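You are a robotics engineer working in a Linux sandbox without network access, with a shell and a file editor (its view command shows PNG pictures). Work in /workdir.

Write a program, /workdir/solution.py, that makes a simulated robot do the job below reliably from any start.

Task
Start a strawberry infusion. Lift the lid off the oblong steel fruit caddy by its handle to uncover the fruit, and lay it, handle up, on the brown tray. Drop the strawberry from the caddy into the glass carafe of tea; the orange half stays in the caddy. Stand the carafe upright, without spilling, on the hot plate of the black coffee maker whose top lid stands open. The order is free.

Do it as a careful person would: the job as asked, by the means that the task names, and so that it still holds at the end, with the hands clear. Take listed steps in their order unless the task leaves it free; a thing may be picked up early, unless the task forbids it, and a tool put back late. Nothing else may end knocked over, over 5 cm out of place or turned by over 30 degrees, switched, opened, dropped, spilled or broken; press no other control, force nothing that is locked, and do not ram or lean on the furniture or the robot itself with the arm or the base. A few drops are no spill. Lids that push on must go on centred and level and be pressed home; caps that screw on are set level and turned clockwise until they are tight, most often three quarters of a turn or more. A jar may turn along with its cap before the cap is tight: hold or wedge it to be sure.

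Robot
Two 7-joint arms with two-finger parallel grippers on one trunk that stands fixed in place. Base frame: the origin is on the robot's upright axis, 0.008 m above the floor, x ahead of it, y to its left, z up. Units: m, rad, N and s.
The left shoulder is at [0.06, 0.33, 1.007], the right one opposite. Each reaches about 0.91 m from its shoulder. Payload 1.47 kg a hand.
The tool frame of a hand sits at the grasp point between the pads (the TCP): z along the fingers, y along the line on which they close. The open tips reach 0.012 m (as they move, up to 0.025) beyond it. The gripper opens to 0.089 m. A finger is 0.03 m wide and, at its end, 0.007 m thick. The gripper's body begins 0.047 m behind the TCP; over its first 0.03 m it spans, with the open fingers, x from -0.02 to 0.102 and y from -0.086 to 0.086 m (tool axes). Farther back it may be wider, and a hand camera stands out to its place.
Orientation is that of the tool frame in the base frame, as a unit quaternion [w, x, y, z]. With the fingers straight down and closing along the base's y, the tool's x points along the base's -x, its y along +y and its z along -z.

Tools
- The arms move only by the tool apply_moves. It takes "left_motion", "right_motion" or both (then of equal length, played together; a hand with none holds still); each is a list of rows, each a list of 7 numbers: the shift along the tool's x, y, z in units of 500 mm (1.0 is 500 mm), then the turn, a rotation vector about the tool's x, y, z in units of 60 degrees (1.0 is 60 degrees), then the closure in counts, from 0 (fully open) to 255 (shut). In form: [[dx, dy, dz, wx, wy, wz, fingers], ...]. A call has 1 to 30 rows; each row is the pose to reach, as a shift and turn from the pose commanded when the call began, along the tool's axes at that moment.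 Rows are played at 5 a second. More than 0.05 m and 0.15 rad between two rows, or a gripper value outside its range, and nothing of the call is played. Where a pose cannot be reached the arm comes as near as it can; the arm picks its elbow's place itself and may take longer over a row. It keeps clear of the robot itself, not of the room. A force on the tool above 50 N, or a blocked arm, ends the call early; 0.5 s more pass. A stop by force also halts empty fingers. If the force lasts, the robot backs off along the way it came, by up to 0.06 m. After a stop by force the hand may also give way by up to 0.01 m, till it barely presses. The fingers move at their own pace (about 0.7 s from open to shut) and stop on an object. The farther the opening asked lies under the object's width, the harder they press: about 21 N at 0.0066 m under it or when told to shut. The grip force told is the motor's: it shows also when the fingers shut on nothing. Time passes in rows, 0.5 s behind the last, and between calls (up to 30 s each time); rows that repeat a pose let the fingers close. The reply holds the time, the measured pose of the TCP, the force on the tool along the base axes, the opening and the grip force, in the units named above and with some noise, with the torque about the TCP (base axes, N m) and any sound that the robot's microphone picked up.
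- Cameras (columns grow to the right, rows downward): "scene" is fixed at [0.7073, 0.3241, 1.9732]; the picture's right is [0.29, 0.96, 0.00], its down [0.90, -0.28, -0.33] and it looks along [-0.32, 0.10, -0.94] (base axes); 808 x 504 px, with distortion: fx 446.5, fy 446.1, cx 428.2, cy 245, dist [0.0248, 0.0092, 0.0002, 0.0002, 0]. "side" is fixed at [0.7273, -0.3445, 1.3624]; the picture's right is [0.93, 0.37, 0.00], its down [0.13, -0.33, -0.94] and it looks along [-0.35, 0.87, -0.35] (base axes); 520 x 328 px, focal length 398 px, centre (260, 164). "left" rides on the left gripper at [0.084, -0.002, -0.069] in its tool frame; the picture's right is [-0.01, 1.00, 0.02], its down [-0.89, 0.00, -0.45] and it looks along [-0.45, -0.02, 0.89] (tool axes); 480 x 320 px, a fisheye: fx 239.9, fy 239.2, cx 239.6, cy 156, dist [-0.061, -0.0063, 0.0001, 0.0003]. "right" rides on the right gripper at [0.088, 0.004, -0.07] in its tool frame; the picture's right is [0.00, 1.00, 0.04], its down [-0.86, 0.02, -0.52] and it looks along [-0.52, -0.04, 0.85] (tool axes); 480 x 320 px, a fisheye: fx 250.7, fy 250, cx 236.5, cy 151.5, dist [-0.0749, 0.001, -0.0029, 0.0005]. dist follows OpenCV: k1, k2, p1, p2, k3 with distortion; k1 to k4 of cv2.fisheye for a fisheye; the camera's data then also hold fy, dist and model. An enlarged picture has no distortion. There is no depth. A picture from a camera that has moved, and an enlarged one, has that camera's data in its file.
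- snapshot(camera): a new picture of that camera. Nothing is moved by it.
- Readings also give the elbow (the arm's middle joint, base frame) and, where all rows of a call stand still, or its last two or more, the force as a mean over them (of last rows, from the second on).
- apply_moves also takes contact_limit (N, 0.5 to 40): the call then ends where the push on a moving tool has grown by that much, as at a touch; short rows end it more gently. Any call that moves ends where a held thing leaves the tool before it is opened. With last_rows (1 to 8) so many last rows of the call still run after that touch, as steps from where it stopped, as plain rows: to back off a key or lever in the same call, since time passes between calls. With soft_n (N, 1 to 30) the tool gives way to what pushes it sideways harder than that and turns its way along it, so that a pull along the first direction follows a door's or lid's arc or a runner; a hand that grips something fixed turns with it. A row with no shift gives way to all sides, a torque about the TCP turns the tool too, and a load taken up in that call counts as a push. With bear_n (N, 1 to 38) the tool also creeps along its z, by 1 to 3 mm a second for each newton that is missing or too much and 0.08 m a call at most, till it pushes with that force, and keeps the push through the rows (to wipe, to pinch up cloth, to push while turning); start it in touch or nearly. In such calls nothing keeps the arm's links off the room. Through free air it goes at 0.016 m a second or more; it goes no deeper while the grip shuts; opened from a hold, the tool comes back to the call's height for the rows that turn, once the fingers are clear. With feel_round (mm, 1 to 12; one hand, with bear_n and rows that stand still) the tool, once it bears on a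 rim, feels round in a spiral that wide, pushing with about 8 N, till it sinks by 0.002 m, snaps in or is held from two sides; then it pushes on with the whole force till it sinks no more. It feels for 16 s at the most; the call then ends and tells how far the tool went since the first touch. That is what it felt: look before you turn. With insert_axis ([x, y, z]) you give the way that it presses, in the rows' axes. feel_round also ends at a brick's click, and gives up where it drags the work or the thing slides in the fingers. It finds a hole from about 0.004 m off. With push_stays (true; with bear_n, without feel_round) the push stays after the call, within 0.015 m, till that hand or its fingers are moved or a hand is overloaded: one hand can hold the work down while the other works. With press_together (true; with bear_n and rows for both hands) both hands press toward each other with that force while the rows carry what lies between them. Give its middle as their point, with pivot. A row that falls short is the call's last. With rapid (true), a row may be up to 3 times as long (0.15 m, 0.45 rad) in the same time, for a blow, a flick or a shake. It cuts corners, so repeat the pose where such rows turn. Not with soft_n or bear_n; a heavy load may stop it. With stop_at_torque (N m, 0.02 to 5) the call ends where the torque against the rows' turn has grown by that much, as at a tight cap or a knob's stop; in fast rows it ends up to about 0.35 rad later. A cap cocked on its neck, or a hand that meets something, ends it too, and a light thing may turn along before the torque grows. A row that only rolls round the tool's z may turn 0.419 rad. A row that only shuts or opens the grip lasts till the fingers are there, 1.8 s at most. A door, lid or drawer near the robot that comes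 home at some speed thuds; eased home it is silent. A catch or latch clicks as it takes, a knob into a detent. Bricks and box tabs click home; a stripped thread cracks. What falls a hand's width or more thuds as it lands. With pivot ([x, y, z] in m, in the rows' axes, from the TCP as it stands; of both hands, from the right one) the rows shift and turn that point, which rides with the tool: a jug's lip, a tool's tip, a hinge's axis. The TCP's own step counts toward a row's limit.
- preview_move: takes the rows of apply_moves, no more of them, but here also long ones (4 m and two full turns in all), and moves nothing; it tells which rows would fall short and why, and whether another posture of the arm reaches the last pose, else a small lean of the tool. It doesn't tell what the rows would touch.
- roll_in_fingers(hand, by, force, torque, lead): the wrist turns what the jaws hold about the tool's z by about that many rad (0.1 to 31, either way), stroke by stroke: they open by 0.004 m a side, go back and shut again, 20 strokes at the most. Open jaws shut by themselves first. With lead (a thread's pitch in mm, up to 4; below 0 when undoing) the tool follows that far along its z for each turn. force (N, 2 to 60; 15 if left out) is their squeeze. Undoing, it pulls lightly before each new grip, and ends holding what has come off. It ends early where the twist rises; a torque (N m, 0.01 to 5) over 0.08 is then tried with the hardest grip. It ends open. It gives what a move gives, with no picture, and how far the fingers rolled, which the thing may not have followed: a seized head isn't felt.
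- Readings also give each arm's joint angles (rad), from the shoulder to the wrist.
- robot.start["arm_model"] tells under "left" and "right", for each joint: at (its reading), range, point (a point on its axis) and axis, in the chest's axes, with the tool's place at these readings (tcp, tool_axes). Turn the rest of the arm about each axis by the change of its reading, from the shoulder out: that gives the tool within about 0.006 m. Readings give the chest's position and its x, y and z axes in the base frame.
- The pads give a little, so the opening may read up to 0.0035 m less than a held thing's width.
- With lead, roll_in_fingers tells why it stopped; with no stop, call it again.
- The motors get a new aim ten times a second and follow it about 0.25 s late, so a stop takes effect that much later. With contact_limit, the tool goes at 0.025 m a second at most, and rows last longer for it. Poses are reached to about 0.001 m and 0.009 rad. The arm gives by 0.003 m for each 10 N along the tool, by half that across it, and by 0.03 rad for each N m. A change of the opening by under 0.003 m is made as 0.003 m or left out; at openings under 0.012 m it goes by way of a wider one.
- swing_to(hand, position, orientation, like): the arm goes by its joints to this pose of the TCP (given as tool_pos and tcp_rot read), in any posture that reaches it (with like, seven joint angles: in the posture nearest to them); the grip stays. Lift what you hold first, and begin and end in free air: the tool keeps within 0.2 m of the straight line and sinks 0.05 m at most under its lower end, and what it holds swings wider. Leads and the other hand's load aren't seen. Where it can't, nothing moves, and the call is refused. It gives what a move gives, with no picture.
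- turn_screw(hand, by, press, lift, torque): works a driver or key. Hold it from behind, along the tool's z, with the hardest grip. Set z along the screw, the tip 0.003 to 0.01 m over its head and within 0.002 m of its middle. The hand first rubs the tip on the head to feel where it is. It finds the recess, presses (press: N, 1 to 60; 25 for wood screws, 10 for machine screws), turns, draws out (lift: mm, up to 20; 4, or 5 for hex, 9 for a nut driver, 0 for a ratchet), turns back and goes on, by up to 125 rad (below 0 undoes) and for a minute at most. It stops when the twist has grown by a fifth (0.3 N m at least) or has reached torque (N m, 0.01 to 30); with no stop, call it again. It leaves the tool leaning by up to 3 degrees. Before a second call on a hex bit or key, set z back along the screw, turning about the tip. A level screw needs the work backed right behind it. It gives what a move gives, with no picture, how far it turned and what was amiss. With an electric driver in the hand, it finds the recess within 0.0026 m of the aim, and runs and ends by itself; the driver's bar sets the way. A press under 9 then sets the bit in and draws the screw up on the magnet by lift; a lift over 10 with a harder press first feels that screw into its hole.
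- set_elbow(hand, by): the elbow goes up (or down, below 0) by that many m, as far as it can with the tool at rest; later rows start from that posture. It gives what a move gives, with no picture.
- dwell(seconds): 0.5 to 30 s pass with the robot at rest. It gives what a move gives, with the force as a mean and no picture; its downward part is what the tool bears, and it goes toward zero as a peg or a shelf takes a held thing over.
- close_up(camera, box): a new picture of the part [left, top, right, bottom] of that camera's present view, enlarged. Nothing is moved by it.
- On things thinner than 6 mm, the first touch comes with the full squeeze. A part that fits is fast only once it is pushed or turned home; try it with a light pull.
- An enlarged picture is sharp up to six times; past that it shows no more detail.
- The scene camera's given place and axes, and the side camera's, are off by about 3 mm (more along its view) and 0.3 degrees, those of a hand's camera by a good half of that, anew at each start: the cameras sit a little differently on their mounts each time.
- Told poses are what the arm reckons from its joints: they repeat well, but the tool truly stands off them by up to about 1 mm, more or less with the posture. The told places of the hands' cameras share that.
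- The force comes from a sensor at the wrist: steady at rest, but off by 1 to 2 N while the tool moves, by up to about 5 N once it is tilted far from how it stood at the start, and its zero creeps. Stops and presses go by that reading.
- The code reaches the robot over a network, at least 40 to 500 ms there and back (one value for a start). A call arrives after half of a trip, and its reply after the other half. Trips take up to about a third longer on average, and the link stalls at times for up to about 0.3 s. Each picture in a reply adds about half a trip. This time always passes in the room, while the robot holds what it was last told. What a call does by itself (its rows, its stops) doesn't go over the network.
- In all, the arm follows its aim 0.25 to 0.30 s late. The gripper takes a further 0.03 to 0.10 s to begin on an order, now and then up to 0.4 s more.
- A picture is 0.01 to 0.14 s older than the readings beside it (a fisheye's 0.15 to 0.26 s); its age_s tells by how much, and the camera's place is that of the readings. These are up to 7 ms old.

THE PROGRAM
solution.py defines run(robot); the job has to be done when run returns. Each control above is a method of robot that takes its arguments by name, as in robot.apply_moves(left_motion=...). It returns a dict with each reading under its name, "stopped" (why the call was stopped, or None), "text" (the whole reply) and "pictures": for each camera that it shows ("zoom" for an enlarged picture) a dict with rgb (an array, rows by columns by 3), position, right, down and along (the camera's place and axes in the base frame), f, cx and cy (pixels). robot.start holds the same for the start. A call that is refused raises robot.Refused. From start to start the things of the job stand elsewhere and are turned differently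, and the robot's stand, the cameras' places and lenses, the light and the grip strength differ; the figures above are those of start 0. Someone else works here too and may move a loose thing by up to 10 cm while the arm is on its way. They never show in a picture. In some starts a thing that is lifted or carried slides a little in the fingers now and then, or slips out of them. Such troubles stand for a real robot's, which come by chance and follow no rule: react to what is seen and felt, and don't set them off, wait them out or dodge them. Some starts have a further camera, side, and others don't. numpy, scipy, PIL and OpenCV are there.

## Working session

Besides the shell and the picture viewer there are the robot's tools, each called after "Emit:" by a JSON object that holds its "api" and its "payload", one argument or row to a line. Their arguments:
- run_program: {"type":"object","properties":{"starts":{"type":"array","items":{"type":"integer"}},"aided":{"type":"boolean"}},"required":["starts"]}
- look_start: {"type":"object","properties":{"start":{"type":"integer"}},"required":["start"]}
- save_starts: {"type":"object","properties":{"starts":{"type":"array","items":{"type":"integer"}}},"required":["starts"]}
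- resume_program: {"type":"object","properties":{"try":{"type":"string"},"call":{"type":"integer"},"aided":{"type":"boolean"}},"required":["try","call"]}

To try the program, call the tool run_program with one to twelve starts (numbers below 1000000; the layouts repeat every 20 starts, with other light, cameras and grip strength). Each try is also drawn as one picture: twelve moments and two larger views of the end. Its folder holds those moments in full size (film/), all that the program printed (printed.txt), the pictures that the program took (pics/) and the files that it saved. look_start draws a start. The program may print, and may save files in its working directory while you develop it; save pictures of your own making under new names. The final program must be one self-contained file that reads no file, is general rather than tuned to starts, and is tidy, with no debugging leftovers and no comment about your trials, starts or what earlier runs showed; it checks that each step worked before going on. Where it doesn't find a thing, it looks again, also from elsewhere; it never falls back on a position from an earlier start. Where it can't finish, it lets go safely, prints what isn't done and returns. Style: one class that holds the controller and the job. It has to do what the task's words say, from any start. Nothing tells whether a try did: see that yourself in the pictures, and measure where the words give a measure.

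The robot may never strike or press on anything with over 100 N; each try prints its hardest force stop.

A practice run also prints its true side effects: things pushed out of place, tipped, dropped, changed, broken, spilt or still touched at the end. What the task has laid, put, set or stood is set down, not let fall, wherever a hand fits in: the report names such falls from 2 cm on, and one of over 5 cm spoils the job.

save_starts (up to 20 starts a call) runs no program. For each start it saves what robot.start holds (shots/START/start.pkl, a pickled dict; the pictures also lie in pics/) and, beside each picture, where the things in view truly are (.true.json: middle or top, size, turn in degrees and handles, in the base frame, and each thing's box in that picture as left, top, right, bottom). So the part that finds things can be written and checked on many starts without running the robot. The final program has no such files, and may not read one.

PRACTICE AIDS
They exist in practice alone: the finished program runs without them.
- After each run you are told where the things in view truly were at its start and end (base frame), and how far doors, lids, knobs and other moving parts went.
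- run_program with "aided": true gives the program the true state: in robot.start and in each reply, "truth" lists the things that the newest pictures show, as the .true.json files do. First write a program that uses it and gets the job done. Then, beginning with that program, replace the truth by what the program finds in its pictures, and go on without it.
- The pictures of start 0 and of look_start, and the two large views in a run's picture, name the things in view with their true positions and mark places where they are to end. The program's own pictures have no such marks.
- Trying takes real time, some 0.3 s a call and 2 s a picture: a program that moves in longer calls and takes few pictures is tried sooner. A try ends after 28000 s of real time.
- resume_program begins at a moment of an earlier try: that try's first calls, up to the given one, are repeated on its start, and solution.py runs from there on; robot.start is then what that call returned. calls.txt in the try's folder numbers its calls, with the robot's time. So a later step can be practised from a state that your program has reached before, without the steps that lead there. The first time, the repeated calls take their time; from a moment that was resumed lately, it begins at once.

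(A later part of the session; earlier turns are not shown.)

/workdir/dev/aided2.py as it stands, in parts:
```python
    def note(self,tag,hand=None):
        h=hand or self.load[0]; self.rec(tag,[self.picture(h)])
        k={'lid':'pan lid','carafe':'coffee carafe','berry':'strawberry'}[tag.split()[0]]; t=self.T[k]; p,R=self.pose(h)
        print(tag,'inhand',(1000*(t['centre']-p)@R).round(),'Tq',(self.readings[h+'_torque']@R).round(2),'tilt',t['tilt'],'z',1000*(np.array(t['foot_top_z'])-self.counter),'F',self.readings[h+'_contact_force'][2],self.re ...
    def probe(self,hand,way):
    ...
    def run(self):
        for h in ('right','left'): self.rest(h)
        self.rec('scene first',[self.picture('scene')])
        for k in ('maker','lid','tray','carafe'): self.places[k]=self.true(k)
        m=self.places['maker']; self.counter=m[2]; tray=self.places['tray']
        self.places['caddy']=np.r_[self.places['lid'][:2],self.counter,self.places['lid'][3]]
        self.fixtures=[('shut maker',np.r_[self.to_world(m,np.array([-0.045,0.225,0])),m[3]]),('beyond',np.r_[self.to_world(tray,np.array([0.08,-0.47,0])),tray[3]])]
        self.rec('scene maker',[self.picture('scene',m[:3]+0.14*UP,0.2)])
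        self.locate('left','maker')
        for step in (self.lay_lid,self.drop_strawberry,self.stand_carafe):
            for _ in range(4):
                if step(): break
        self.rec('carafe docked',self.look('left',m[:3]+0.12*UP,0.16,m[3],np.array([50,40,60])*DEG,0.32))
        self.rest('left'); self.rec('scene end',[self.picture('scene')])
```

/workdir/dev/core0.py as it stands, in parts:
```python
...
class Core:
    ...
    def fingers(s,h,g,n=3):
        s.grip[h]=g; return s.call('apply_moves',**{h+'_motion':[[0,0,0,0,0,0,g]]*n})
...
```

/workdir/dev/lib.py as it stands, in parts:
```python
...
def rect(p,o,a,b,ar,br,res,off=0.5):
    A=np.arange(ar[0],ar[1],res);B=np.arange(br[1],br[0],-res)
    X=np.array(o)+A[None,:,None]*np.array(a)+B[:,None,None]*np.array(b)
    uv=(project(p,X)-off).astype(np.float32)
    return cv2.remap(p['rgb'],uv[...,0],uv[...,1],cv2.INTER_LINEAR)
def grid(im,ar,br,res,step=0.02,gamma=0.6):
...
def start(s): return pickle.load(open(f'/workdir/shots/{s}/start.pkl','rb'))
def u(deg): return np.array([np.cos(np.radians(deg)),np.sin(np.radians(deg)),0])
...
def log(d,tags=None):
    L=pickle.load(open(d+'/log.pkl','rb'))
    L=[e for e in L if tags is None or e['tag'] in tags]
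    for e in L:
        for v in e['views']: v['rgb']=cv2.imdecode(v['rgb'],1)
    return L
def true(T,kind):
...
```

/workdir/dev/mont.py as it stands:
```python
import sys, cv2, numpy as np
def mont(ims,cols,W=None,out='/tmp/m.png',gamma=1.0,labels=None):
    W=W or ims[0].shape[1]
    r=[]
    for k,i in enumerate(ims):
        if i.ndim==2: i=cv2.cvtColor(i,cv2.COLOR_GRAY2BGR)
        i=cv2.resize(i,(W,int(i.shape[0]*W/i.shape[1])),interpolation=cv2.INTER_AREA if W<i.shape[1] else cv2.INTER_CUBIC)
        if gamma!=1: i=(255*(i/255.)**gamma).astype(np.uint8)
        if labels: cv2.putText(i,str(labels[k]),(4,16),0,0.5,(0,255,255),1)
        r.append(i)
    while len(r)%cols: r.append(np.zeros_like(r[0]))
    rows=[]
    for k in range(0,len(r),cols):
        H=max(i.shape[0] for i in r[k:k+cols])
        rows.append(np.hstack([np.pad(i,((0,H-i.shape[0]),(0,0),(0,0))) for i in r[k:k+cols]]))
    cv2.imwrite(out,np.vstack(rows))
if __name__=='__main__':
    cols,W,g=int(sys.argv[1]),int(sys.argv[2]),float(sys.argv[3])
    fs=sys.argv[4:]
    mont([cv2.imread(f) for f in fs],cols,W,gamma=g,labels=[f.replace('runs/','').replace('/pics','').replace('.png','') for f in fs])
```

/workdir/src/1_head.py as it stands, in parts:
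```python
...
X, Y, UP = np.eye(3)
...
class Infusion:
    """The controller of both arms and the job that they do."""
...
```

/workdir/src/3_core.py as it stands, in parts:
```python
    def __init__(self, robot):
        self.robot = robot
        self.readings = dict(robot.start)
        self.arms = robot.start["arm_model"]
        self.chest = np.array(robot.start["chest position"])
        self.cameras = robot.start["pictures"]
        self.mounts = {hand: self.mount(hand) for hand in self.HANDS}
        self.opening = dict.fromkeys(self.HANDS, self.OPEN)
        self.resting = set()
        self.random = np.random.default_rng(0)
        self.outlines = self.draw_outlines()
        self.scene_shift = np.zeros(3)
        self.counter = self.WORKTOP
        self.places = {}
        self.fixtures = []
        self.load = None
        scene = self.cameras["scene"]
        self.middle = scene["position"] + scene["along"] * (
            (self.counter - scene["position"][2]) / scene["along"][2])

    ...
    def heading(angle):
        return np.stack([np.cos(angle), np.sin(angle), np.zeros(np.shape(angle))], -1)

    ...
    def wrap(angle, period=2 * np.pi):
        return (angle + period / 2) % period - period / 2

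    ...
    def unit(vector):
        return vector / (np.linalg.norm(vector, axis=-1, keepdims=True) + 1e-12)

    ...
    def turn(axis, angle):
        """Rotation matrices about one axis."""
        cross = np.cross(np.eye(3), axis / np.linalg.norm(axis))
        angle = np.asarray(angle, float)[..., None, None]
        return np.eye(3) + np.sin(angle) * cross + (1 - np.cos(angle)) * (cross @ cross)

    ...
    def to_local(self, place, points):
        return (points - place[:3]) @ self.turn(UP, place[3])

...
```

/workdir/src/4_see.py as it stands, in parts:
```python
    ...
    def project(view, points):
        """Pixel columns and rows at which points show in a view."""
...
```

View /tmp/m.png

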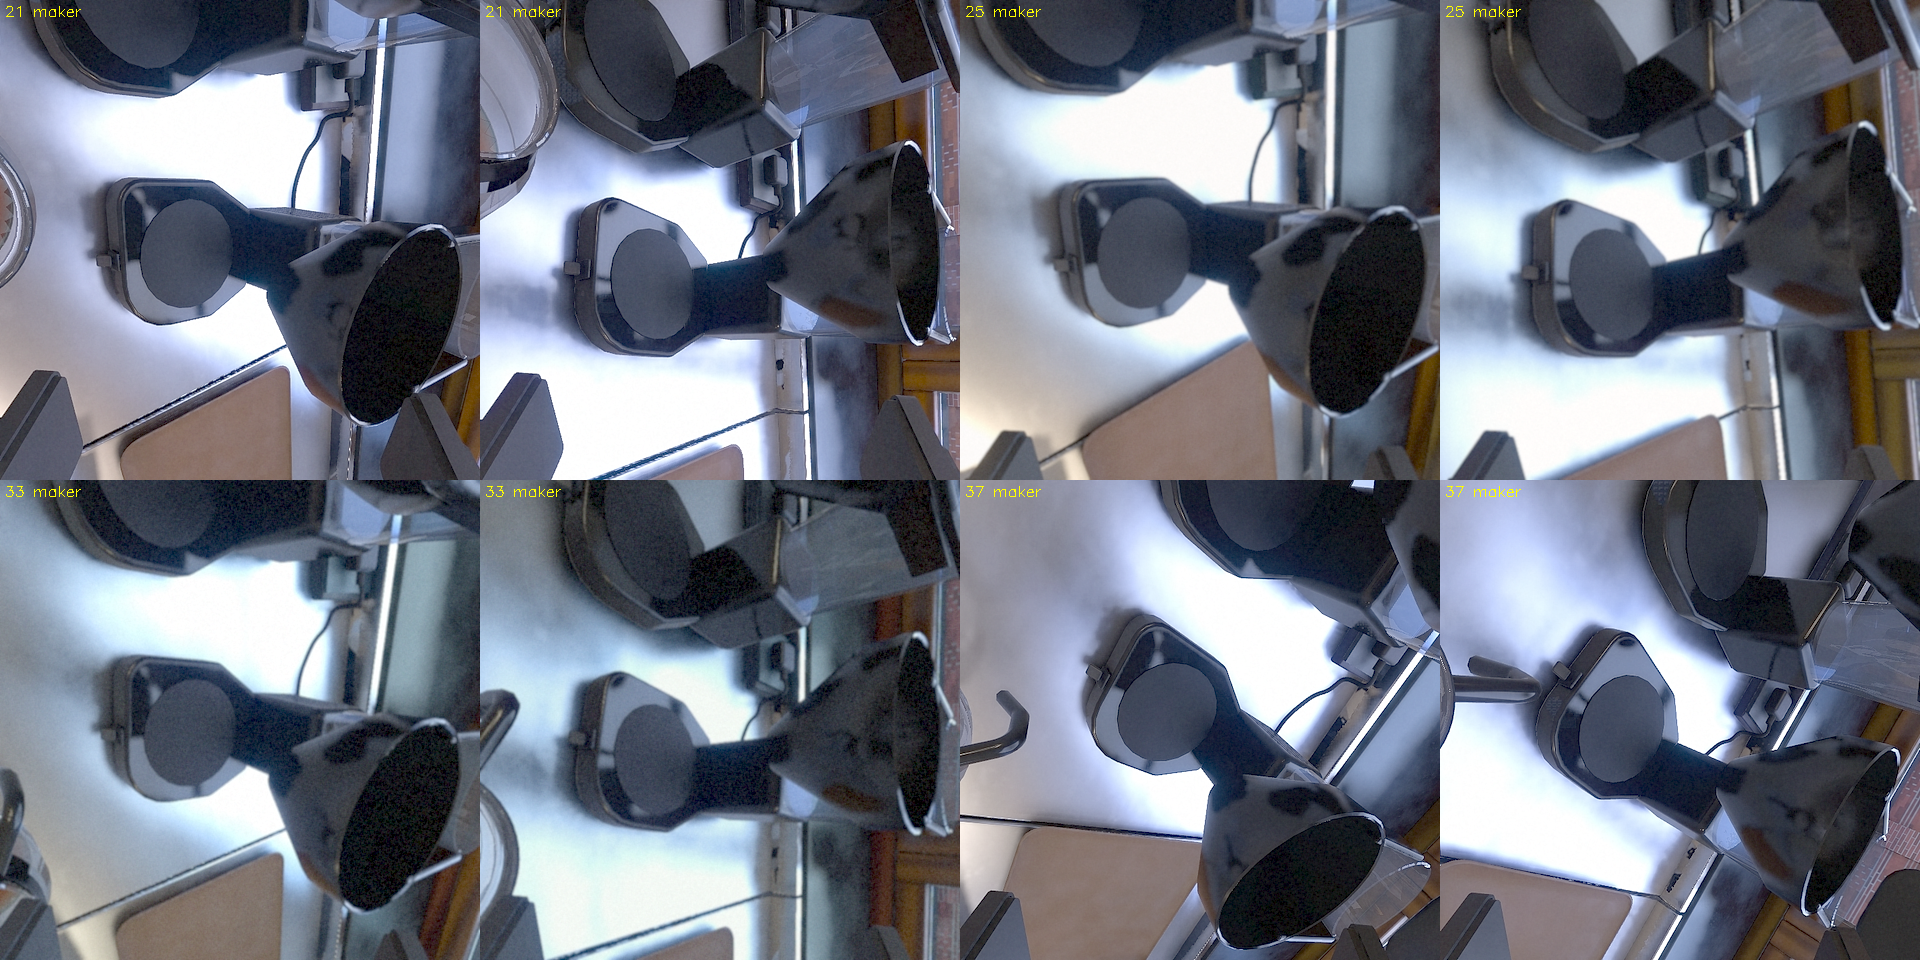

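```bash
cd /workdir/dev && cat > data.py <<'E'
from lib import *
import functools, os
DIRS=sorted(glob.glob('/workdir/runs/009_*')+glob.glob('/workdir/runs/010_*')+glob.glob('/workdir/runs/015_*'))
def entries(tags,dirs=None):
    for d in dirs or DIRS:
        for e in log(d,tags): e['dir']=d.split('start')[-1]; yield e
E
cat > avg.py <<'E'
from data import *
def emap(v):
    im=cv2.GaussianBlur(np.log(v['rgb'].astype(np.float32)+12),(0,0),1.0)
    gx,gy=cv2.Sobel(im,-1,1,0)/8,cv2.Sobel(im,-1,0,1)/8; E=(gx**2+gy**2).mean(2)
    return E/(cv2.GaussianBlur(E,(0,0),2.5)+0.015**2)
out=[]
def avg(tags,kind,planes):
    acc=[0]*len(planes);n=0
    for e in entries(tags):
        p=true(e['T'],kind); a=u(np.degrees(p[3])); b=np.cross(Z,a)
        for v in e['views']:
            w={**v,'rgb':emap(v)}; n+=1
            for i,(z,ar,br,res) in enumerate(planes):
                acc[i]=acc[i]+(rect(w,p[:3]+z*Z,a,b,ar,br,res))
    for A,(z,ar,br,res) in zip(acc,planes):
        g=np.clip(A/n*130,0,255).astype(np.uint8); im=grid(np.dstack([g]*3),ar,br,res,gamma=1); cv2.putText(im,f'{kind} {z}',(40,14),0,0.5,(0,255,255)); out.append(im)
avg(['maker'],'maker',[(z,(-.12,.12),(-.12,.12),.0005) for z in (0.0,0.030,0.034,0.286)])
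avg(['carafe'],'carafe',[(z,(-.09,.13),(-.11,.11),.22/480) for z in (0.108,0.134)])
avg(['caddy'],'caddy',[(z,(-.18,.18),(-.18,.18),.36/480) for z in (0.004,0.1)])
mont(out,4,480)
E
python3 avg.py
```

```text
(no output)
```

View /tmp/m.png

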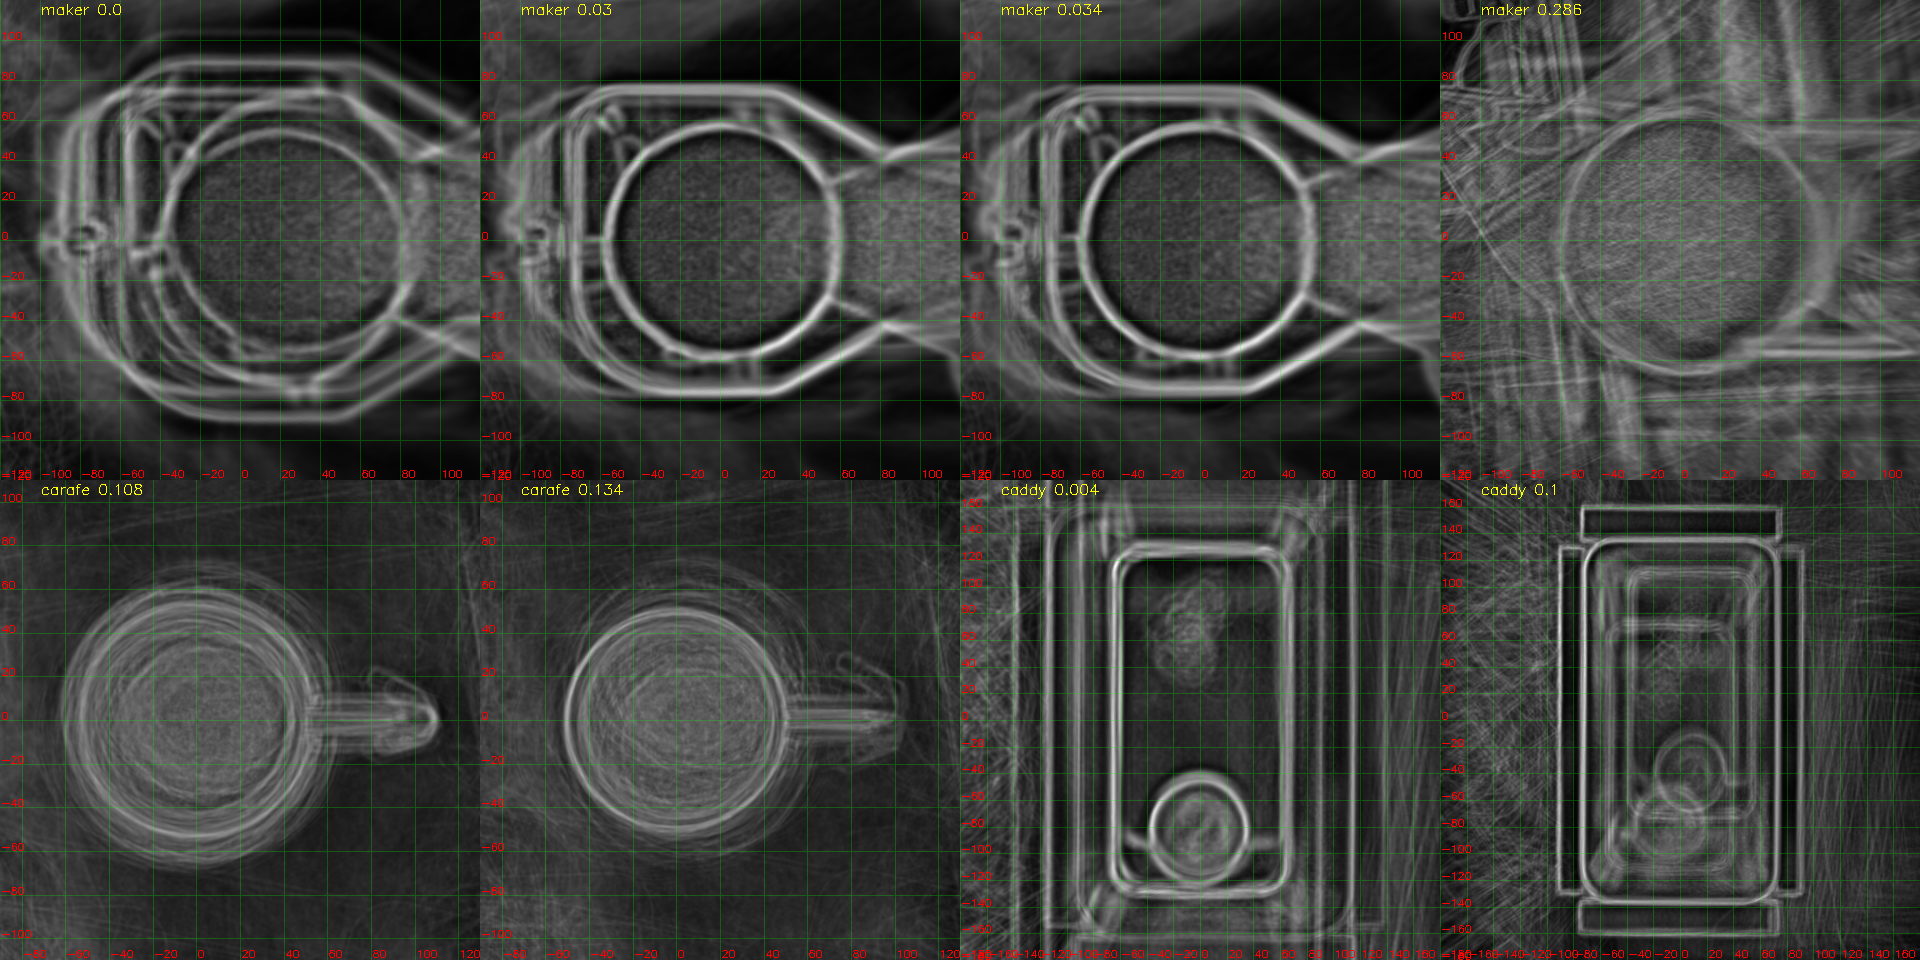

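```bash
cd /workdir && cat > src/5_fit.py <<'E'
    # ------------------------------------------------------------------ fitting outlines

    @staticmethod
    def stroke(corners, count, edge=0.0, dark=0.0, red=0.0, tube=0.0):
        """Samples along a line: position, direction, offset to a tube's side, and cue weights."""
        corners = np.array(corners, float)
        run = np.r_[0, np.cumsum(np.linalg.norm(np.diff(corners, axis=0), axis=1))]
        stations = (np.arange(count) + 0.5) * run[-1] / count
        here, ahead = (np.transpose([np.interp(stations + lead, run, column) for column in corners.T])
                       for lead in (0, 0.001))
        sides = [-tube, tube] if tube else [0]
        weights = np.array([edge, dark, red]) / count / len(sides)
        return np.vstack([np.c_[here, ahead - here, np.tile([side, *weights], (count, 1))]
                          for side in sides])

    def oblong(self, half_x, half_y, radius, height, middle=0.0):
        """A level rectangle with rounded corners, as a closed line."""
        quarters = [radius * self.heading(np.linspace(0, 90, 10) * DEG + index * 90 * DEG)
                    + (middle + sign_x * (half_x - radius), sign_y * (half_y - radius), height)
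                    for index, (sign_x, sign_y) in enumerate([(1, 1), (-1, 1), (-1, -1), (1, -1)])]
        return np.vstack([*quarters, quarters[0][0]])

    def draw_outlines(self):
        """What each kind of thing looks like: its edges, and where it is dark or reddish."""
        stroke, oblong = self.stroke, self.oblong

        def ring(radius, height):
            return oblong(radius, radius, radius, height)

        flank = np.array([(.08, .042, .03), (.03, .0745, .03), (-.04, .0745, .03), (-.058, .069, .03),
                          (-.069, .057, .03), (-.073, .04, .03)])
        base = [stroke(ring(.058, .034), 36, edge=.3), stroke(ring(.045, .034), 8, dark=.3),
                stroke([*flank, *flank[::-1] * (1, -1, 1)], 40, edge=.3),
                stroke([(0, .11, 0), (-.13, .09, 0), (-.13, -.09, 0), (0, -.11, 0)], 8, dark=-.3)]
        handle = [(.056, 0, .121), (.088, 0, .121), (.100, 0, .110), (.108, 0, .082), (.099, 0, .046)]
        bar = [(0, -.0475, .008), (0, -.0475, .024), (0, -.040, self.LID_BAR),
               (0, .040, self.LID_BAR), (0, .0475, .024), (0, .0475, .008)]
        outlines = {
            "maker": base + [stroke(ring(.066, .286), 36, edge=.4), stroke(ring(.045, .286), 8, dark=.2)],
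            "shut maker": base + [stroke(oblong(.11, .04, 0, .31, .046), 8, dark=.2)],
            "carafe": [stroke(ring(self.RIM_RADIUS, self.RIM_HEIGHT), 36, edge=.3),
                       stroke(ring(.050, .106), 30, edge=.2), stroke(ring(.049, .116), 12, dark=.2),
                       stroke(handle, 16, edge=.5, tube=.007), stroke(handle, 8, dark=.2),
                       stroke(ring(.085, .09), 10, dark=-.4), stroke(ring(.025, .05), 8, red=.3),
                       stroke(ring(.10, .05), 8, red=-.3)],
            "lid": [stroke(oblong(*self.LID_HALF, 0, .003), 80, edge=.6),
                    stroke(bar, 20, edge=.4, tube=.004)],
            "caddy": [stroke(oblong(.072, .137, .022, self.CADDY_HEIGHT), 70, edge=.6),
                      stroke(oblong(.090, .160, 0, self.CADDY_HEIGHT), 60, edge=.4)],
            "tray": [stroke(oblong(*self.TRAY_HALF, .03, .018), 90, edge=1),
                     stroke(oblong(*self.TRAY_HALF - .02, 0, .01), 16, red=.5),
                     stroke(oblong(*self.TRAY_HALF + .025, 0, .01), 16, red=-.5)],
        }
        return {kind: np.vstack(strokes) for kind, strokes in outlines.items()}

    @staticmethod
    def cues(view, blur):
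        """A picture as edge directions at doubled angles, darkness and redness, blurred by pixels."""
        def smooth(image, sigma):
            return cv2.GaussianBlur(image, (0, 0), sigma)

        known = view.setdefault("cues", {})
        if not known:
            rgb = smooth(view["rgb"].astype(np.float32), 1.0)
            dx, dy = (cv2.Sobel(np.log(rgb + 15), -1, *order) / 8 for order in ((1, 0), (0, 1)))
            xx, yy, xy = (dx * dx).mean(2), (dy * dy).mean(2), (dx * dy).mean(2)
            edges = np.dstack([xx - yy, 2 * xy]) / (smooth(xx + yy, 2.5) + 1e-4)[..., None] / 2
            red, green = rgb[..., 0], rgb[..., 1]
            tints = [np.log(110 / (rgb.max(2) + 1)) / 1.5, 7 * (red - green) / (red + green + 20)]
            known[0] = np.dstack([edges - smooth(edges, 4), *np.clip(tints, 0, 1)])
            known["ridges"] = known[0].copy()
            known["ridges"][..., :2] *= ((known[0][..., :2] * edges).sum(2) > 0.04)[..., None]
        blur = int(blur)
        if blur not in known:
            gain = np.hypot(1, blur)
            known[blur] = smooth(known["ridges"], blur) * np.float32([gain, gain, 1, 1])
        return known[blur]

    def match(self, outline, views, states, slack):
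        """How well an outline lies on the views in each state (x, y, z, yaw, tilt, growth)."""
        scores = np.zeros(len(states))
        for view, first in itertools.product(views, range(0, len(states), 2000)):
            part = states[first:first + 2000]
            turns = (self.turn(UP, part[:, 3]) @ self.turn(Y, part[:, 4])).swapaxes(1, 2)
            points = part[:, None, :3] + outline[:, :3] @ turns * (1 + part[:, 5, None, None])
            pixels = self.project(view, points)
            along = self.unit(self.project(view, points + outline[:, 3:6] @ turns) - pixels)
            zoom = view["f"] / np.linalg.norm(points - view["position"], axis=-1)
            pixels += (zoom * outline[:, 6])[..., None] * along[..., ::-1] * (-1, 1)
            field = self.cues(view, slack * view["f"] / np.linalg.norm(
                states[:, :3].mean(0) + outline[:, 2].mean() * UP - view["position"]))
            seen = cv2.remap(field, pixels.astype(np.float32), None, cv2.INTER_LINEAR)
            x, y = along[..., 0], along[..., 1]
            edge = np.clip(seen[..., 0] * (y * y - x * x) - seen[..., 1] * 2 * x * y, -1, 1)
            scores[first:first + 2000] += (edge @ outline[:, 7] + seen[..., 2] @ outline[:, 8]
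                                           + seen[..., 3] @ outline[:, 9]) / len(views)
        return scores

    def fit(self, kind, views, centre, reach, yaws, loose=(0, 0, 0)):
        """The best state and score of a thing within `reach` of a point.

        `loose` tells how far off its height, tilt and size may be.
        """
        outline = self.outlines[kind]
        steps = np.arange(-(reach // 0.014), reach // 0.014 + 1) * 0.014
        grid = np.stack(np.meshgrid(steps, steps, 0, yaws, 0, 0), -1).reshape(-1, 6)
        states = grid[np.hypot(grid[:, 0], grid[:, 1]) <= reach] + np.r_[centre[:3], 0, 0, 0]
        if len(states) > 5000:
            states = states[np.argsort(self.match(outline[::5], views, states, 0.008))[-5000:]]
        states = states[np.argsort(-self.match(outline, views, states, 0.007))]
        lever = np.hypot(outline[:, 0], outline[:, 1]).max()
        seeds = []
        while len(states) and len(seeds) < 12:
            seeds.append(states[0])
            states = states[np.abs((states - states[0]) * (1, 1, 0, lever, 0, 0)).max(1) > 0.02]
        seeds = np.array(seeds)
        spread = np.array([0.008, 0.008, loose[0], 0.01 / lever, *loose[1:]])
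        for slack, keep in ((0.005, 6), (0.0025, 3), (0.0012, 2), (0.0005, 1)):
            shape = np.tile(np.diag(spread * slack / 0.005), (len(seeds), 1, 1))
            for _ in range(6):
                tries = seeds[:, None] + self.random.normal(size=(len(seeds), 80, shape.shape[1])) @ shape
                scores = self.match(outline, views, tries.reshape(-1, 6), slack).reshape(len(seeds), -1)
                elite = np.take_along_axis(tries, np.argsort(scores)[:, -12:, None], 1)
                seeds, shape = elite.mean(1), (elite - seeds[:, None]) / 12 ** 0.5
            scores = self.match(outline, views, seeds, max(slack, 0.001))
            seeds = seeds[np.argsort(-scores)[:keep]]
        return seeds[0], scores.max()

E
cat > dev/ev.py <<'E'
import os; os.environ['OMP_NUM_THREADS']='1'; os.environ['OPENBLAS_NUM_THREADS']='1'
from data import *
import time, types
cv2.setNumThreads(1)
S=types.ModuleType('S'); exec(''.join(open('/workdir/src/'+f).read() for f in sorted(os.listdir('/workdir/src')) if f.endswith('.py')),S.__dict__)
DEG=S.DEG; UP=Z
class R: start=start(0)
d=S.Infusion(R)
PER={'lid':np.pi,'tray':np.pi,'caddy':np.pi}
def err(kind,st,t):
    a=u(np.degrees(t[3])); e=st[:3]-t[:3]
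    return np.r_[1000*e@a,1000*e@np.cross(Z,a),1000*e[2],d.wrap(st[3]-t[3],PER.get(kind,2*np.pi))/DEG]
def draw(kind,v,st,gamma=0.6):
    o=d.outlines[kind]; o=o[o[:,7]>0]; Rm=d.turn(UP,st[3])@d.turn(S.Y,st[4]); im=(255*(v['rgb'][...,::-1]/255.)**gamma).astype(np.uint8).copy()
    for p in d.project(v,st[:3]+o[:,:3]@Rm.T*(1+st[5])): cv2.circle(im,tuple(int(x) for x in np.clip(p*16,-1e5,1e5)),20,(0,255,0),-1,cv2.LINE_AA,4)
    return im
def pmap(f,xs):
    import multiprocessing as mp
    with mp.Pool(os.cpu_count()) as p: return p.map(f,xs)
E
cat > dev/t_scene.py <<'E'
from ev import *
def job(e):
    v=e['views'][0]; out=[]; cz=true(e['T'],'maker')[2]
    mid=v['position']+v['along']*((0.86-v['position'][2])/v['along'][2])
    for k in ('maker','lid','tray','carafe'):
        t=true(e['T'],k); t0=time.time(); c=mid.copy(); c[2]=0.86 if k=='maker' else t[2]
        st,sc=d.fit(k,[v],c,0.75,np.arange(0,PER.get(k,2*np.pi),(10 if k in PER else 15)*DEG),(0,0,0.05*(k=='tray')))
        out.append('%s %.2f %s %.2f %.1fs'%(k[:3],np.linalg.norm(t[:2]-mid[:2]),np.array2string(err(k,st,t)[[0,1,3]],formatter={'float':lambda x:'%3.0f'%x}),sc,time.time()-t0))
    return e['dir']+' '+' | '.join(out)
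for l in pmap(job,list(entries(['scene first']))): print(l)
E
nproc; cd dev && time python3 t_scene.py
```

```text
2
0 mak 0.39 [  3   3  -1] 0.83 1.8s | lid 0.23 [  7   4  -0] 0.32 1.1s | tra 0.45 [  4   3   1] 1.01 1.1s | car 0.25 [  2  -5   1] 0.76 1.6s
18 mak 0.27 [ -1  -1  -0] 0.69 1.7s | lid 0.20 [  3   1  -0] 0.34 1.1s | tra 0.32 [ -1   0  -0] 0.90 1.1s | car 0.11 [  0   1  -0] 0.84 1.6s
4 mak 0.24 [ -1   0   6] 0.70 1.6s | lid 0.28 [  4   3  -1] 0.49 1.1s | tra 0.40 [  0   1  -0] 0.92 1.1s | car 0.26 [  3   2   2] 0.85 1.6s
21 mak 0.25 [ -1   8  -1] 0.81 1.7s | lid 0.24 [  1   2  -1] 0.47 1.1s | tra 0.36 [ -1  13   0] 0.93 1.2s | car 0.22 [ -3  -0  -1] 0.70 1.6s
22 mak 0.35 [ -9   8  97] 0.70 1.7s | lid 0.21 [-13  -3   0] 0.39 1.1s | tra 0.41 [ -9   6  -0] 0.67 1.2s | car 0.13 [ -2   6   1] 0.77 1.6s
23 mak 0.26 [  6   0   3] 0.68 1.8s | lid 0.24 [  3  -4  -0] 0.44 1.3s | tra 0.40 [  3  -4   0] 0.99 1.2s | car 0.21 [  3   0   1] 0.85 1.6s
25 mak 0.39 [ -5  -9   1] 0.78 1.7s | lid 0.21 [ -5  -4  -0] 0.36 1.1s | tra 0.43 [ -8 -11   0] 0.91 1.2s | car 0.29 [ -6   8  -0] 0.60 1.7s
26 mak 0.27 [-52 228   3] 0.69 1.7s | lid 0.25 [  0  -2   1] 0.33 1.1s | tra 0.43 [ -3  -1   0] 0.90 1.2s | car 0.28 [ -8  -2   1] 0.77 1.7s
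27 mak 0.34 [  1   2   4] 0.72 1.8s | lid 0.13 [  6  -8  -0] 0.40 1.1s | tra 0.37 [  0  -5   0] 0.91 1.2s | car 0.19 [ -4  -1  -0] 0.87 1.7s
28 mak 0.32 [ -2   6  -2] 0.79 1.7s | lid 0.18 [  0   6   0] 0.31 1.1s | tra 0.35 [ -4   6   0] 0.94 1.2s | car 0.20 [  6   1  -1] 0.83 1.6s
29 mak 0.41 [  6  11   2] 0.85 1.7s | lid 0.12 [  6  12   0] 0.37 1.1s | tra 0.40 [  6  14   0] 0.73 1.2s | car 0.32 [ 11  10   2] 0.90 1.6s
30 mak 0.39 [  2  -4  -0] 0.74 1.7s | lid 0.07 [  1  -6   0] 0.38 1.1s | tra 0.34 [  2  -6   1] 0.79 1.2s | car 0.35 [ -0   6  -3] 0.83 1.7s
31 mak 0.25 [  6  -0  -0] 0.72 1.7s | lid 0.22 [  5  -6  -0] 0.44 1.1s | tra 0.29 [  3  -7   0] 0.83 1.1s | car 0.24 [  2  -6   0] 0.80 1.6s
32 mak 0.25 [ -4   9   0] 0.69 1.7s | lid 0.21 [  1   8   0] 0.35 1.2s | tra 0.31 [  1   9   0] 0.72 1.1s | car 0.07 [  8  -3   0] 0.79 1.6s
33 mak 0.33 [  4  -0   1] 0.84 1.6s | lid 0.16 [  3  -1   1] 0.36 1.1s | tra 0.37 [  2  -3  -1] 0.79 1.1s | car 0.11 [  4  -2  -0] 0.77 1.6s
34 mak 0.38 [ -1   9   1] 0.75 1.7s | lid 0.23 [  3  -7   1] 0.35 1.2s | tra 0.46 [ -3   3   1] 1.08 1.2s | car 0.21 [ -0  -1   2] 0.80 1.7s
35 mak 0.35 [ -4   3   1] 0.84 1.7s | lid 0.16 [ -1   3  -0] 0.38 1.1s | tra 0.38 [ -3   0  -0] 0.91 1.1s | car 0.18 [ -2   0   1] 0.77 1.6s
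36 mak 0.22 [ -3   3  -1] 0.72 1.7s | lid 0.23 [ -2   4  -1] 0.43 1.1s | tra 0.31 [ -5   2  -0] 0.81 1.2s | car 0.34 [  4  -5  -1] 0.76 1.6s
37 mak 0.30 [ -3   3  -1] 0.79 1.7s | lid 0.14 [ -1   0   0] 0.36 1.2s | tra 0.32 [ -9  -5   0] 0.83 1.2s | car 0.14 [ -3   1   0] 0.90 1.7s
39 mak 0.24 [  3   2  -2] 0.74 1.7s | lid 0.22 [  3  -1   0] 0.39 1.1s | tra 0.33 [  1  -1  -0] 0.83 1.1s | car 0.30 [ -1  -6   2] 0.85 1.6s
41 mak 0.31 [ -3   3  -3] 0.69 1.7s | lid 0.26 [ -1  -0  -1] 0.45 1.1s | tra 0.43 [-10   6   0] 0.85 1.1s | car 0.22 [  0  -0  -1] 0.64 1.6s
43 mak 0.26 [  1   7   2] 0.63 1.7s | lid 0.24 [  4   2   0] 0.42 1.1s | tra 0.41 [  2   1   1] 0.93 1.2s | car 0.21 [ -0   1   1] 0.77 1.7s
49 mak 0.24 [ -8   4   0] 0.75 1.7s | lid 0.24 [  2   7   2] 0.26 1.1s | tra 0.36 [ -5   9   0] 0.92 1.2s | car 0.20 [  2  11   1] 0.76 1.7s
real	1m8.049s
user	2m6.689s
sys	0m0.819s
```

```bash
cd /workdir/dev && python3 - <<'E'
from ev import *
ims=[]
acc={}
def emap(v):
    im=cv2.GaussianBlur(np.log(v['rgb'].astype(np.float32)+12),(0,0),1.0)
    gx,gy=cv2.Sobel(im,-1,1,0)/8,cv2.Sobel(im,-1,0,1)/8; E=(gx**2+gy**2).mean(2)
    return E/(cv2.GaussianBlur(E,(0,0),2.5)+0.02**2)
for e in entries(['scene maker','scene first']):
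    v=e['views'][0]; t=true(e['T'],'maker')
    if e['tag']=='scene maker' and e['dir'] in ('22','26','30','43'): ims.append(draw('maker',v,np.r_[t,0,0],0.5))
    if e['tag']=='scene first':
        st,_=d.fit('maker',[v],t,0.01,[t[3]]); sh=st[:3]-t[:3]
        m=e['T'].get('middle coffee maker'); 
        ps={'open':np.r_[st[:3],t[3]]}
        if m: a=m['yaw']+90; ps['shut']=np.r_[(np.array(m['centre'])-0.0516*u(a)+sh)[:2],t[2],np.radians(a)]
        for k,p in ps.items():
            for z in (0.286,0.305):
                a=u(np.degrees(p[3])); 
                for n,im in (('e',np.dstack([emap(v)*170]*3)),('i',255*(v['rgb']/255.)**.5)):
                    acc.setdefault((n,k,z),[]).append(rect({**v,'rgb':im.astype(np.float32)},p[:3]+z*Z,a,np.cross(Z,a),(-.12,.24),(-.12,.12),.00075))
for k in sorted(acc):
    im=grid(np.clip(np.mean(acc[k],0),0,255).astype(np.uint8),(-.12,.24),(-.12,.12),.00075,0.04,1); cv2.putText(im,str(k),(40,14),0,0.5,(0,255,255)); ims.append(im)
mont(ims,4,480)
print({k:(v.get('size'),v.get('foot_top_z')) for k,v in e['T'].items() if 'maker' in k}, d.to_local(t,np.array(e['T']['front coffee maker lid']['centre'])) if 'front coffee maker lid' in e['T'] else '')
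E
```

```text
{'front coffee maker hot plate': ([0.04, 0.04], None)} 
```

View /tmp/m.png

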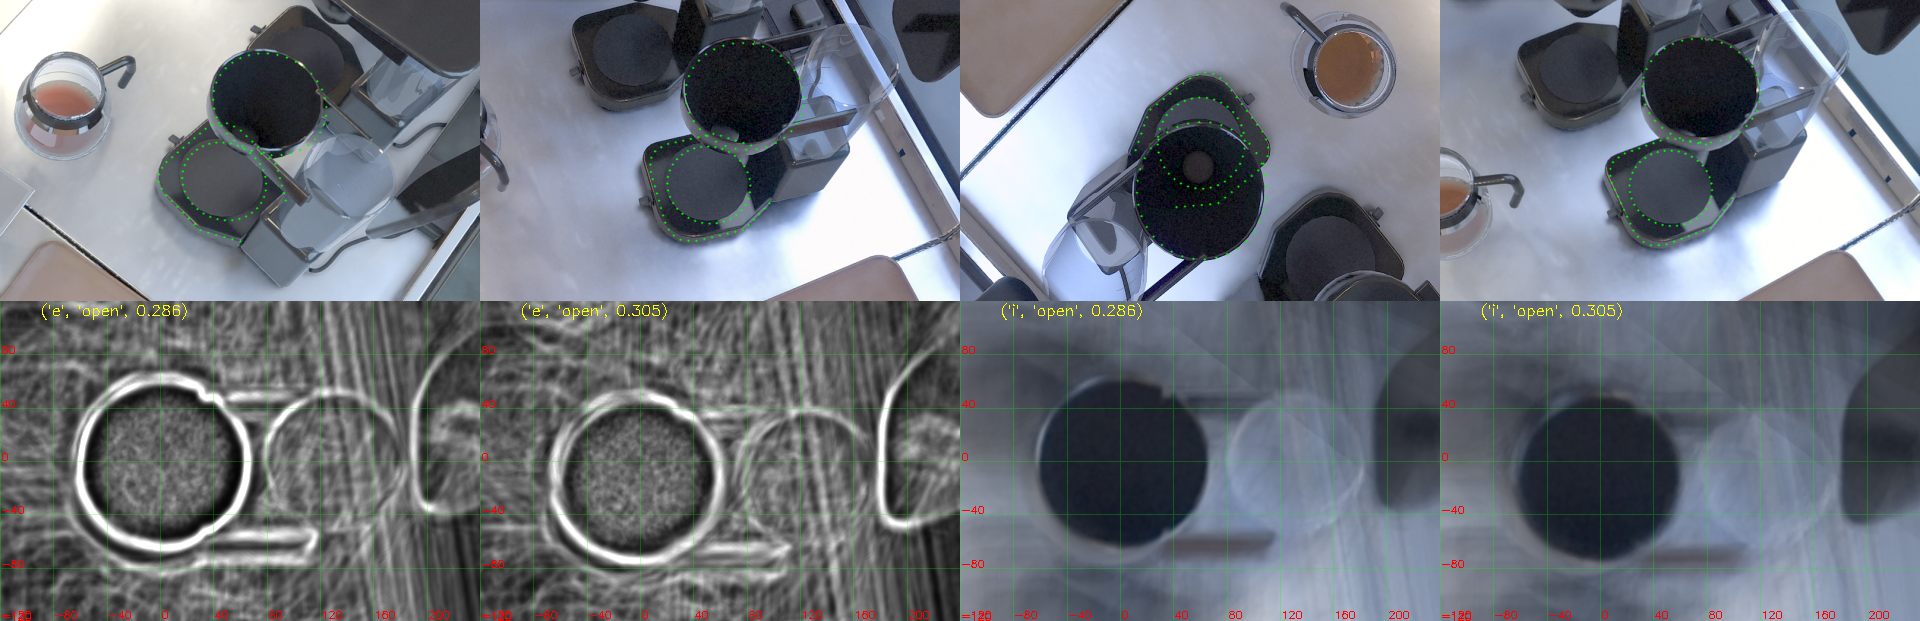

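```bash
cd /workdir && python3 - <<'E'
p='src/5_fit.py'; s=open(p).read()
s=s.replace('''            "maker": base + [stroke(ring(.066, .286), 36, edge=.4), stroke(ring(.045, .286), 8, dark=.2)],
''','''            "maker": base + [stroke(ring(.065, .286), 36, edge=.7), stroke(ring(.05, .286), 8, dark=.3),
                             stroke(ring(.051, .286) + .13 * X, 24, edge=.3),
                             stroke(ring(.03, .286) + .13 * X, 8, dark=-.3)]
            + [stroke([(.045, y, .279), (.11, y, .279)], 4, edge=.08, tube=.005) for y in (-.052, .052)],
''')
open(p,'w').write(s)
E
cd dev; cat > t_hand.py <<'E'
from ev import *
tags=sys.argv[1].split(',')
def job(e):
    tag=e['tag']; k=[w for w in tag.split() if w in d.outlines][0]
    if k=='caddy' and 'food pan' not in e['T']: return None
    t=true(e['T'],k); rng=np.random.default_rng(1); t0=time.time(); two=len(e['views'])>1
    c=t[:3]+np.r_[rng.uniform(-.012,.012,2),rng.uniform(-.012,.012)*(tag=='maker')]
    yaws=t[3]+0.05+np.arange(0,PER.get(k,2*np.pi),(10 if k in PER else 15)*DEG)
    st,sc=d.fit(k,e['views'],c,0.12,yaws,((0.008 if k=='maker' else 0.003)*two,0,0.05*(k=='tray')))
    return e['dir'],np.r_[err(k,st,t),sc,time.time()-t0],draw(k,e['views'][-1],st)
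for tag in tags:
    r=[x for x in pmap(job,list(entries([tag]))) if x]; A=np.array([x[1] for x in r]); bad=(np.abs(A[:,:3]).max(1)>(16 if 'scene' in tag else 6))|(np.abs(A[:,3])>4)
    print(tag,len(A),'mean',A[~bad].mean(0).round(2),'sd',A[~bad].std(0).round(2)[:5],'max',np.abs(A[~bad]).max(0).round(1)[:4],'minscore %.2f'%A[~bad,4].min())
    for x,b in zip(r,bad):
        if b: print('   BAD',x[0],x[1].round(2))
    if len(sys.argv)>2:
        o=np.argsort(-np.abs(A[:,:4]).max(1))[:4]; mont([r[i][2] for i in o],4,480,labels=[r[i][0] for i in o])
E
sed -i "s/for k in ('maker','lid','tray','carafe'):/for k in sys.argv[1].split(','):/" t_scene.py; python3 t_scene.py maker | awk '{printf "%s; ",$0}' | sed 's/mak 0\...//g; s/ [0-9.]*s;/;/g; s/  */ /g'; echo; time python3 t_hand.py "scene maker,scene tray,maker,lid,caddy,carafe"
```

```text
0 [ 2 2 -0] 0.97; 18 [ -1 -1 -7] 0.95; 4 [ -1 1 -0] 1.00; 21 [ -1 8 0] 1.00; 22 [ -9 8 -0] 0.93; 23 [ 6 0 5] 0.93; 25 [ -5 -5 -1] 0.99; 26 [ -3 4 -4] 0.96; 27 [ 1 5 -0] 0.98; 28 [ -3 7 -1] 1.04; 29 [ 5 11 -0] 1.14; 30 [ 1 -3 -0] 1.06; 31 [ 9 -0 -4] 0.97; 32 [ -4 10 1] 0.94; 33 [ 4 0 -0] 1.12; 34 [ -1 11 1] 0.99; 35 [ -4 3 -1] 1.17; 36 [ -3 3 -0] 1.01; 37 [ -3 3 -0] 1.06; 39 [ 3 2 -3] 1.05; 41 [ -2 4 -0] 0.96; 43 [ 2 8 2] 0.85; 49 [ -8 5 0] 0.99; 
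scene maker 23 mean [0.15 2.09 0.   0.53 1.09 0.61] sd [3.5  5.06 0.   1.07 0.05] max [ 6.4 12.1  0.   2.9] minscore 0.97
   BAD 39 [ 2.04  1.51  0.   -4.43  1.09  0.61]
scene tray 23 mean [-0.33  1.34 -0.    0.14  0.89  0.37] sd [3.93 5.35 0.   0.4  0.12] max [ 8.7 11.7  0.   0.9] minscore 0.61
maker 23 mean [-0.54 -0.3   1.02  0.54  1.    1.06] sd [1.35 1.62 2.15 1.03 0.04] max [4.6 2.7 5.7 2.5] minscore 0.89
   BAD 30 [-0.35  1.05  2.56 94.66  0.93  1.17]
   BAD 32 [ 0.23  1.63  9.08 -1.87  1.04  1.07]
lid 23 mean [-0.58  0.03  1.34  0.11  0.35  0.65] sd [0.97 1.45 1.88 0.35 0.05] max [2.3 3.8 5.2 0.9] minscore 0.23
caddy 23 mean [ 0.17  0.1   0.27 -0.27  0.53  0.7 ] sd [1.17 1.72 1.7  0.3  0.02] max [2.6 3.2 4.  0.9] minscore 0.49
carafe 62 mean [-0.33 -0.19  1.92  0.07  0.89  0.93] sd [1.41 1.59 1.4  0.54 0.05] max [4.3 3.2 5.9 2.1] minscore 0.80
   BAD 32 [ 1.4  -3.69  7.02  1.37  0.84  0.93]
real	1m14.375s
user	2m11.383s
sys	0m6.524s
```

```bash
cd /workdir/dev && python3 - <<'E'
from ev import *
from scipy.spatial.transform import Rotation as Ro
def emap(v):
    im=cv2.GaussianBlur(np.log(v['rgb'].astype(np.float32)+12),(0,0),1.0)
    gx,gy=cv2.Sobel(im,-1,1,0)/8,cv2.Sobel(im,-1,0,1)/8; E=(gx**2+gy**2).mean(2)
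    return E/(cv2.GaussianBlur(E,(0,0),2.5)+0.02**2)
V=[]
for s in range(20):
    T=start(s)
    for h in ('left','right'):
        w,x,y,z=T[h+'_tcp_rot']; Rm=Ro.from_quat([x,y,z,w]).as_matrix(); v=dict(T['pictures'][h]); v['position']=(v['position']-T[h+'_tool_pos'])@Rm
        for k in ('right','down','along'): v[k]=v[k]@Rm
        V.append(v)
pickle.dump(V,open('/tmp/fingers.pkl','wb'))
ims=[V[0]['rgb'][...,::-1].copy(),V[13]['rgb'][...,::-1].copy()]
ims=[cv2.resize(i,(640,427)) for i in ims]
X,Y=S.X,S.Y
for o,a,b,ar,br in (((0.015,0,0),Y,Z,(-.08,.08),(-.06,.04)),((0,0.0444,0),X,Z,(-.04,.04),(-.04,.02)),((0,-0.0444,0),X,Z,(-.04,.04),(-.04,.02))):
    res=(ar[1]-ar[0])/640
    A=np.mean([rect({**v,'rgb':(255*(v['rgb']/255.)**.5).astype(np.float32)},o,a,b,ar,br,res) for v in V],0)
    ims.append(grid(A.astype(np.uint8),ar,br,res,0.01,1))
ims.append(grid(rect(V[13],(0.015,0,0),Y,Z,(-.08,.08),(-.06,.04),.00025),(-.08,.08),(-.06,.04),.00025,0.01,.5))
mont(ims,3,640)
E
```

```text
(no output)
```

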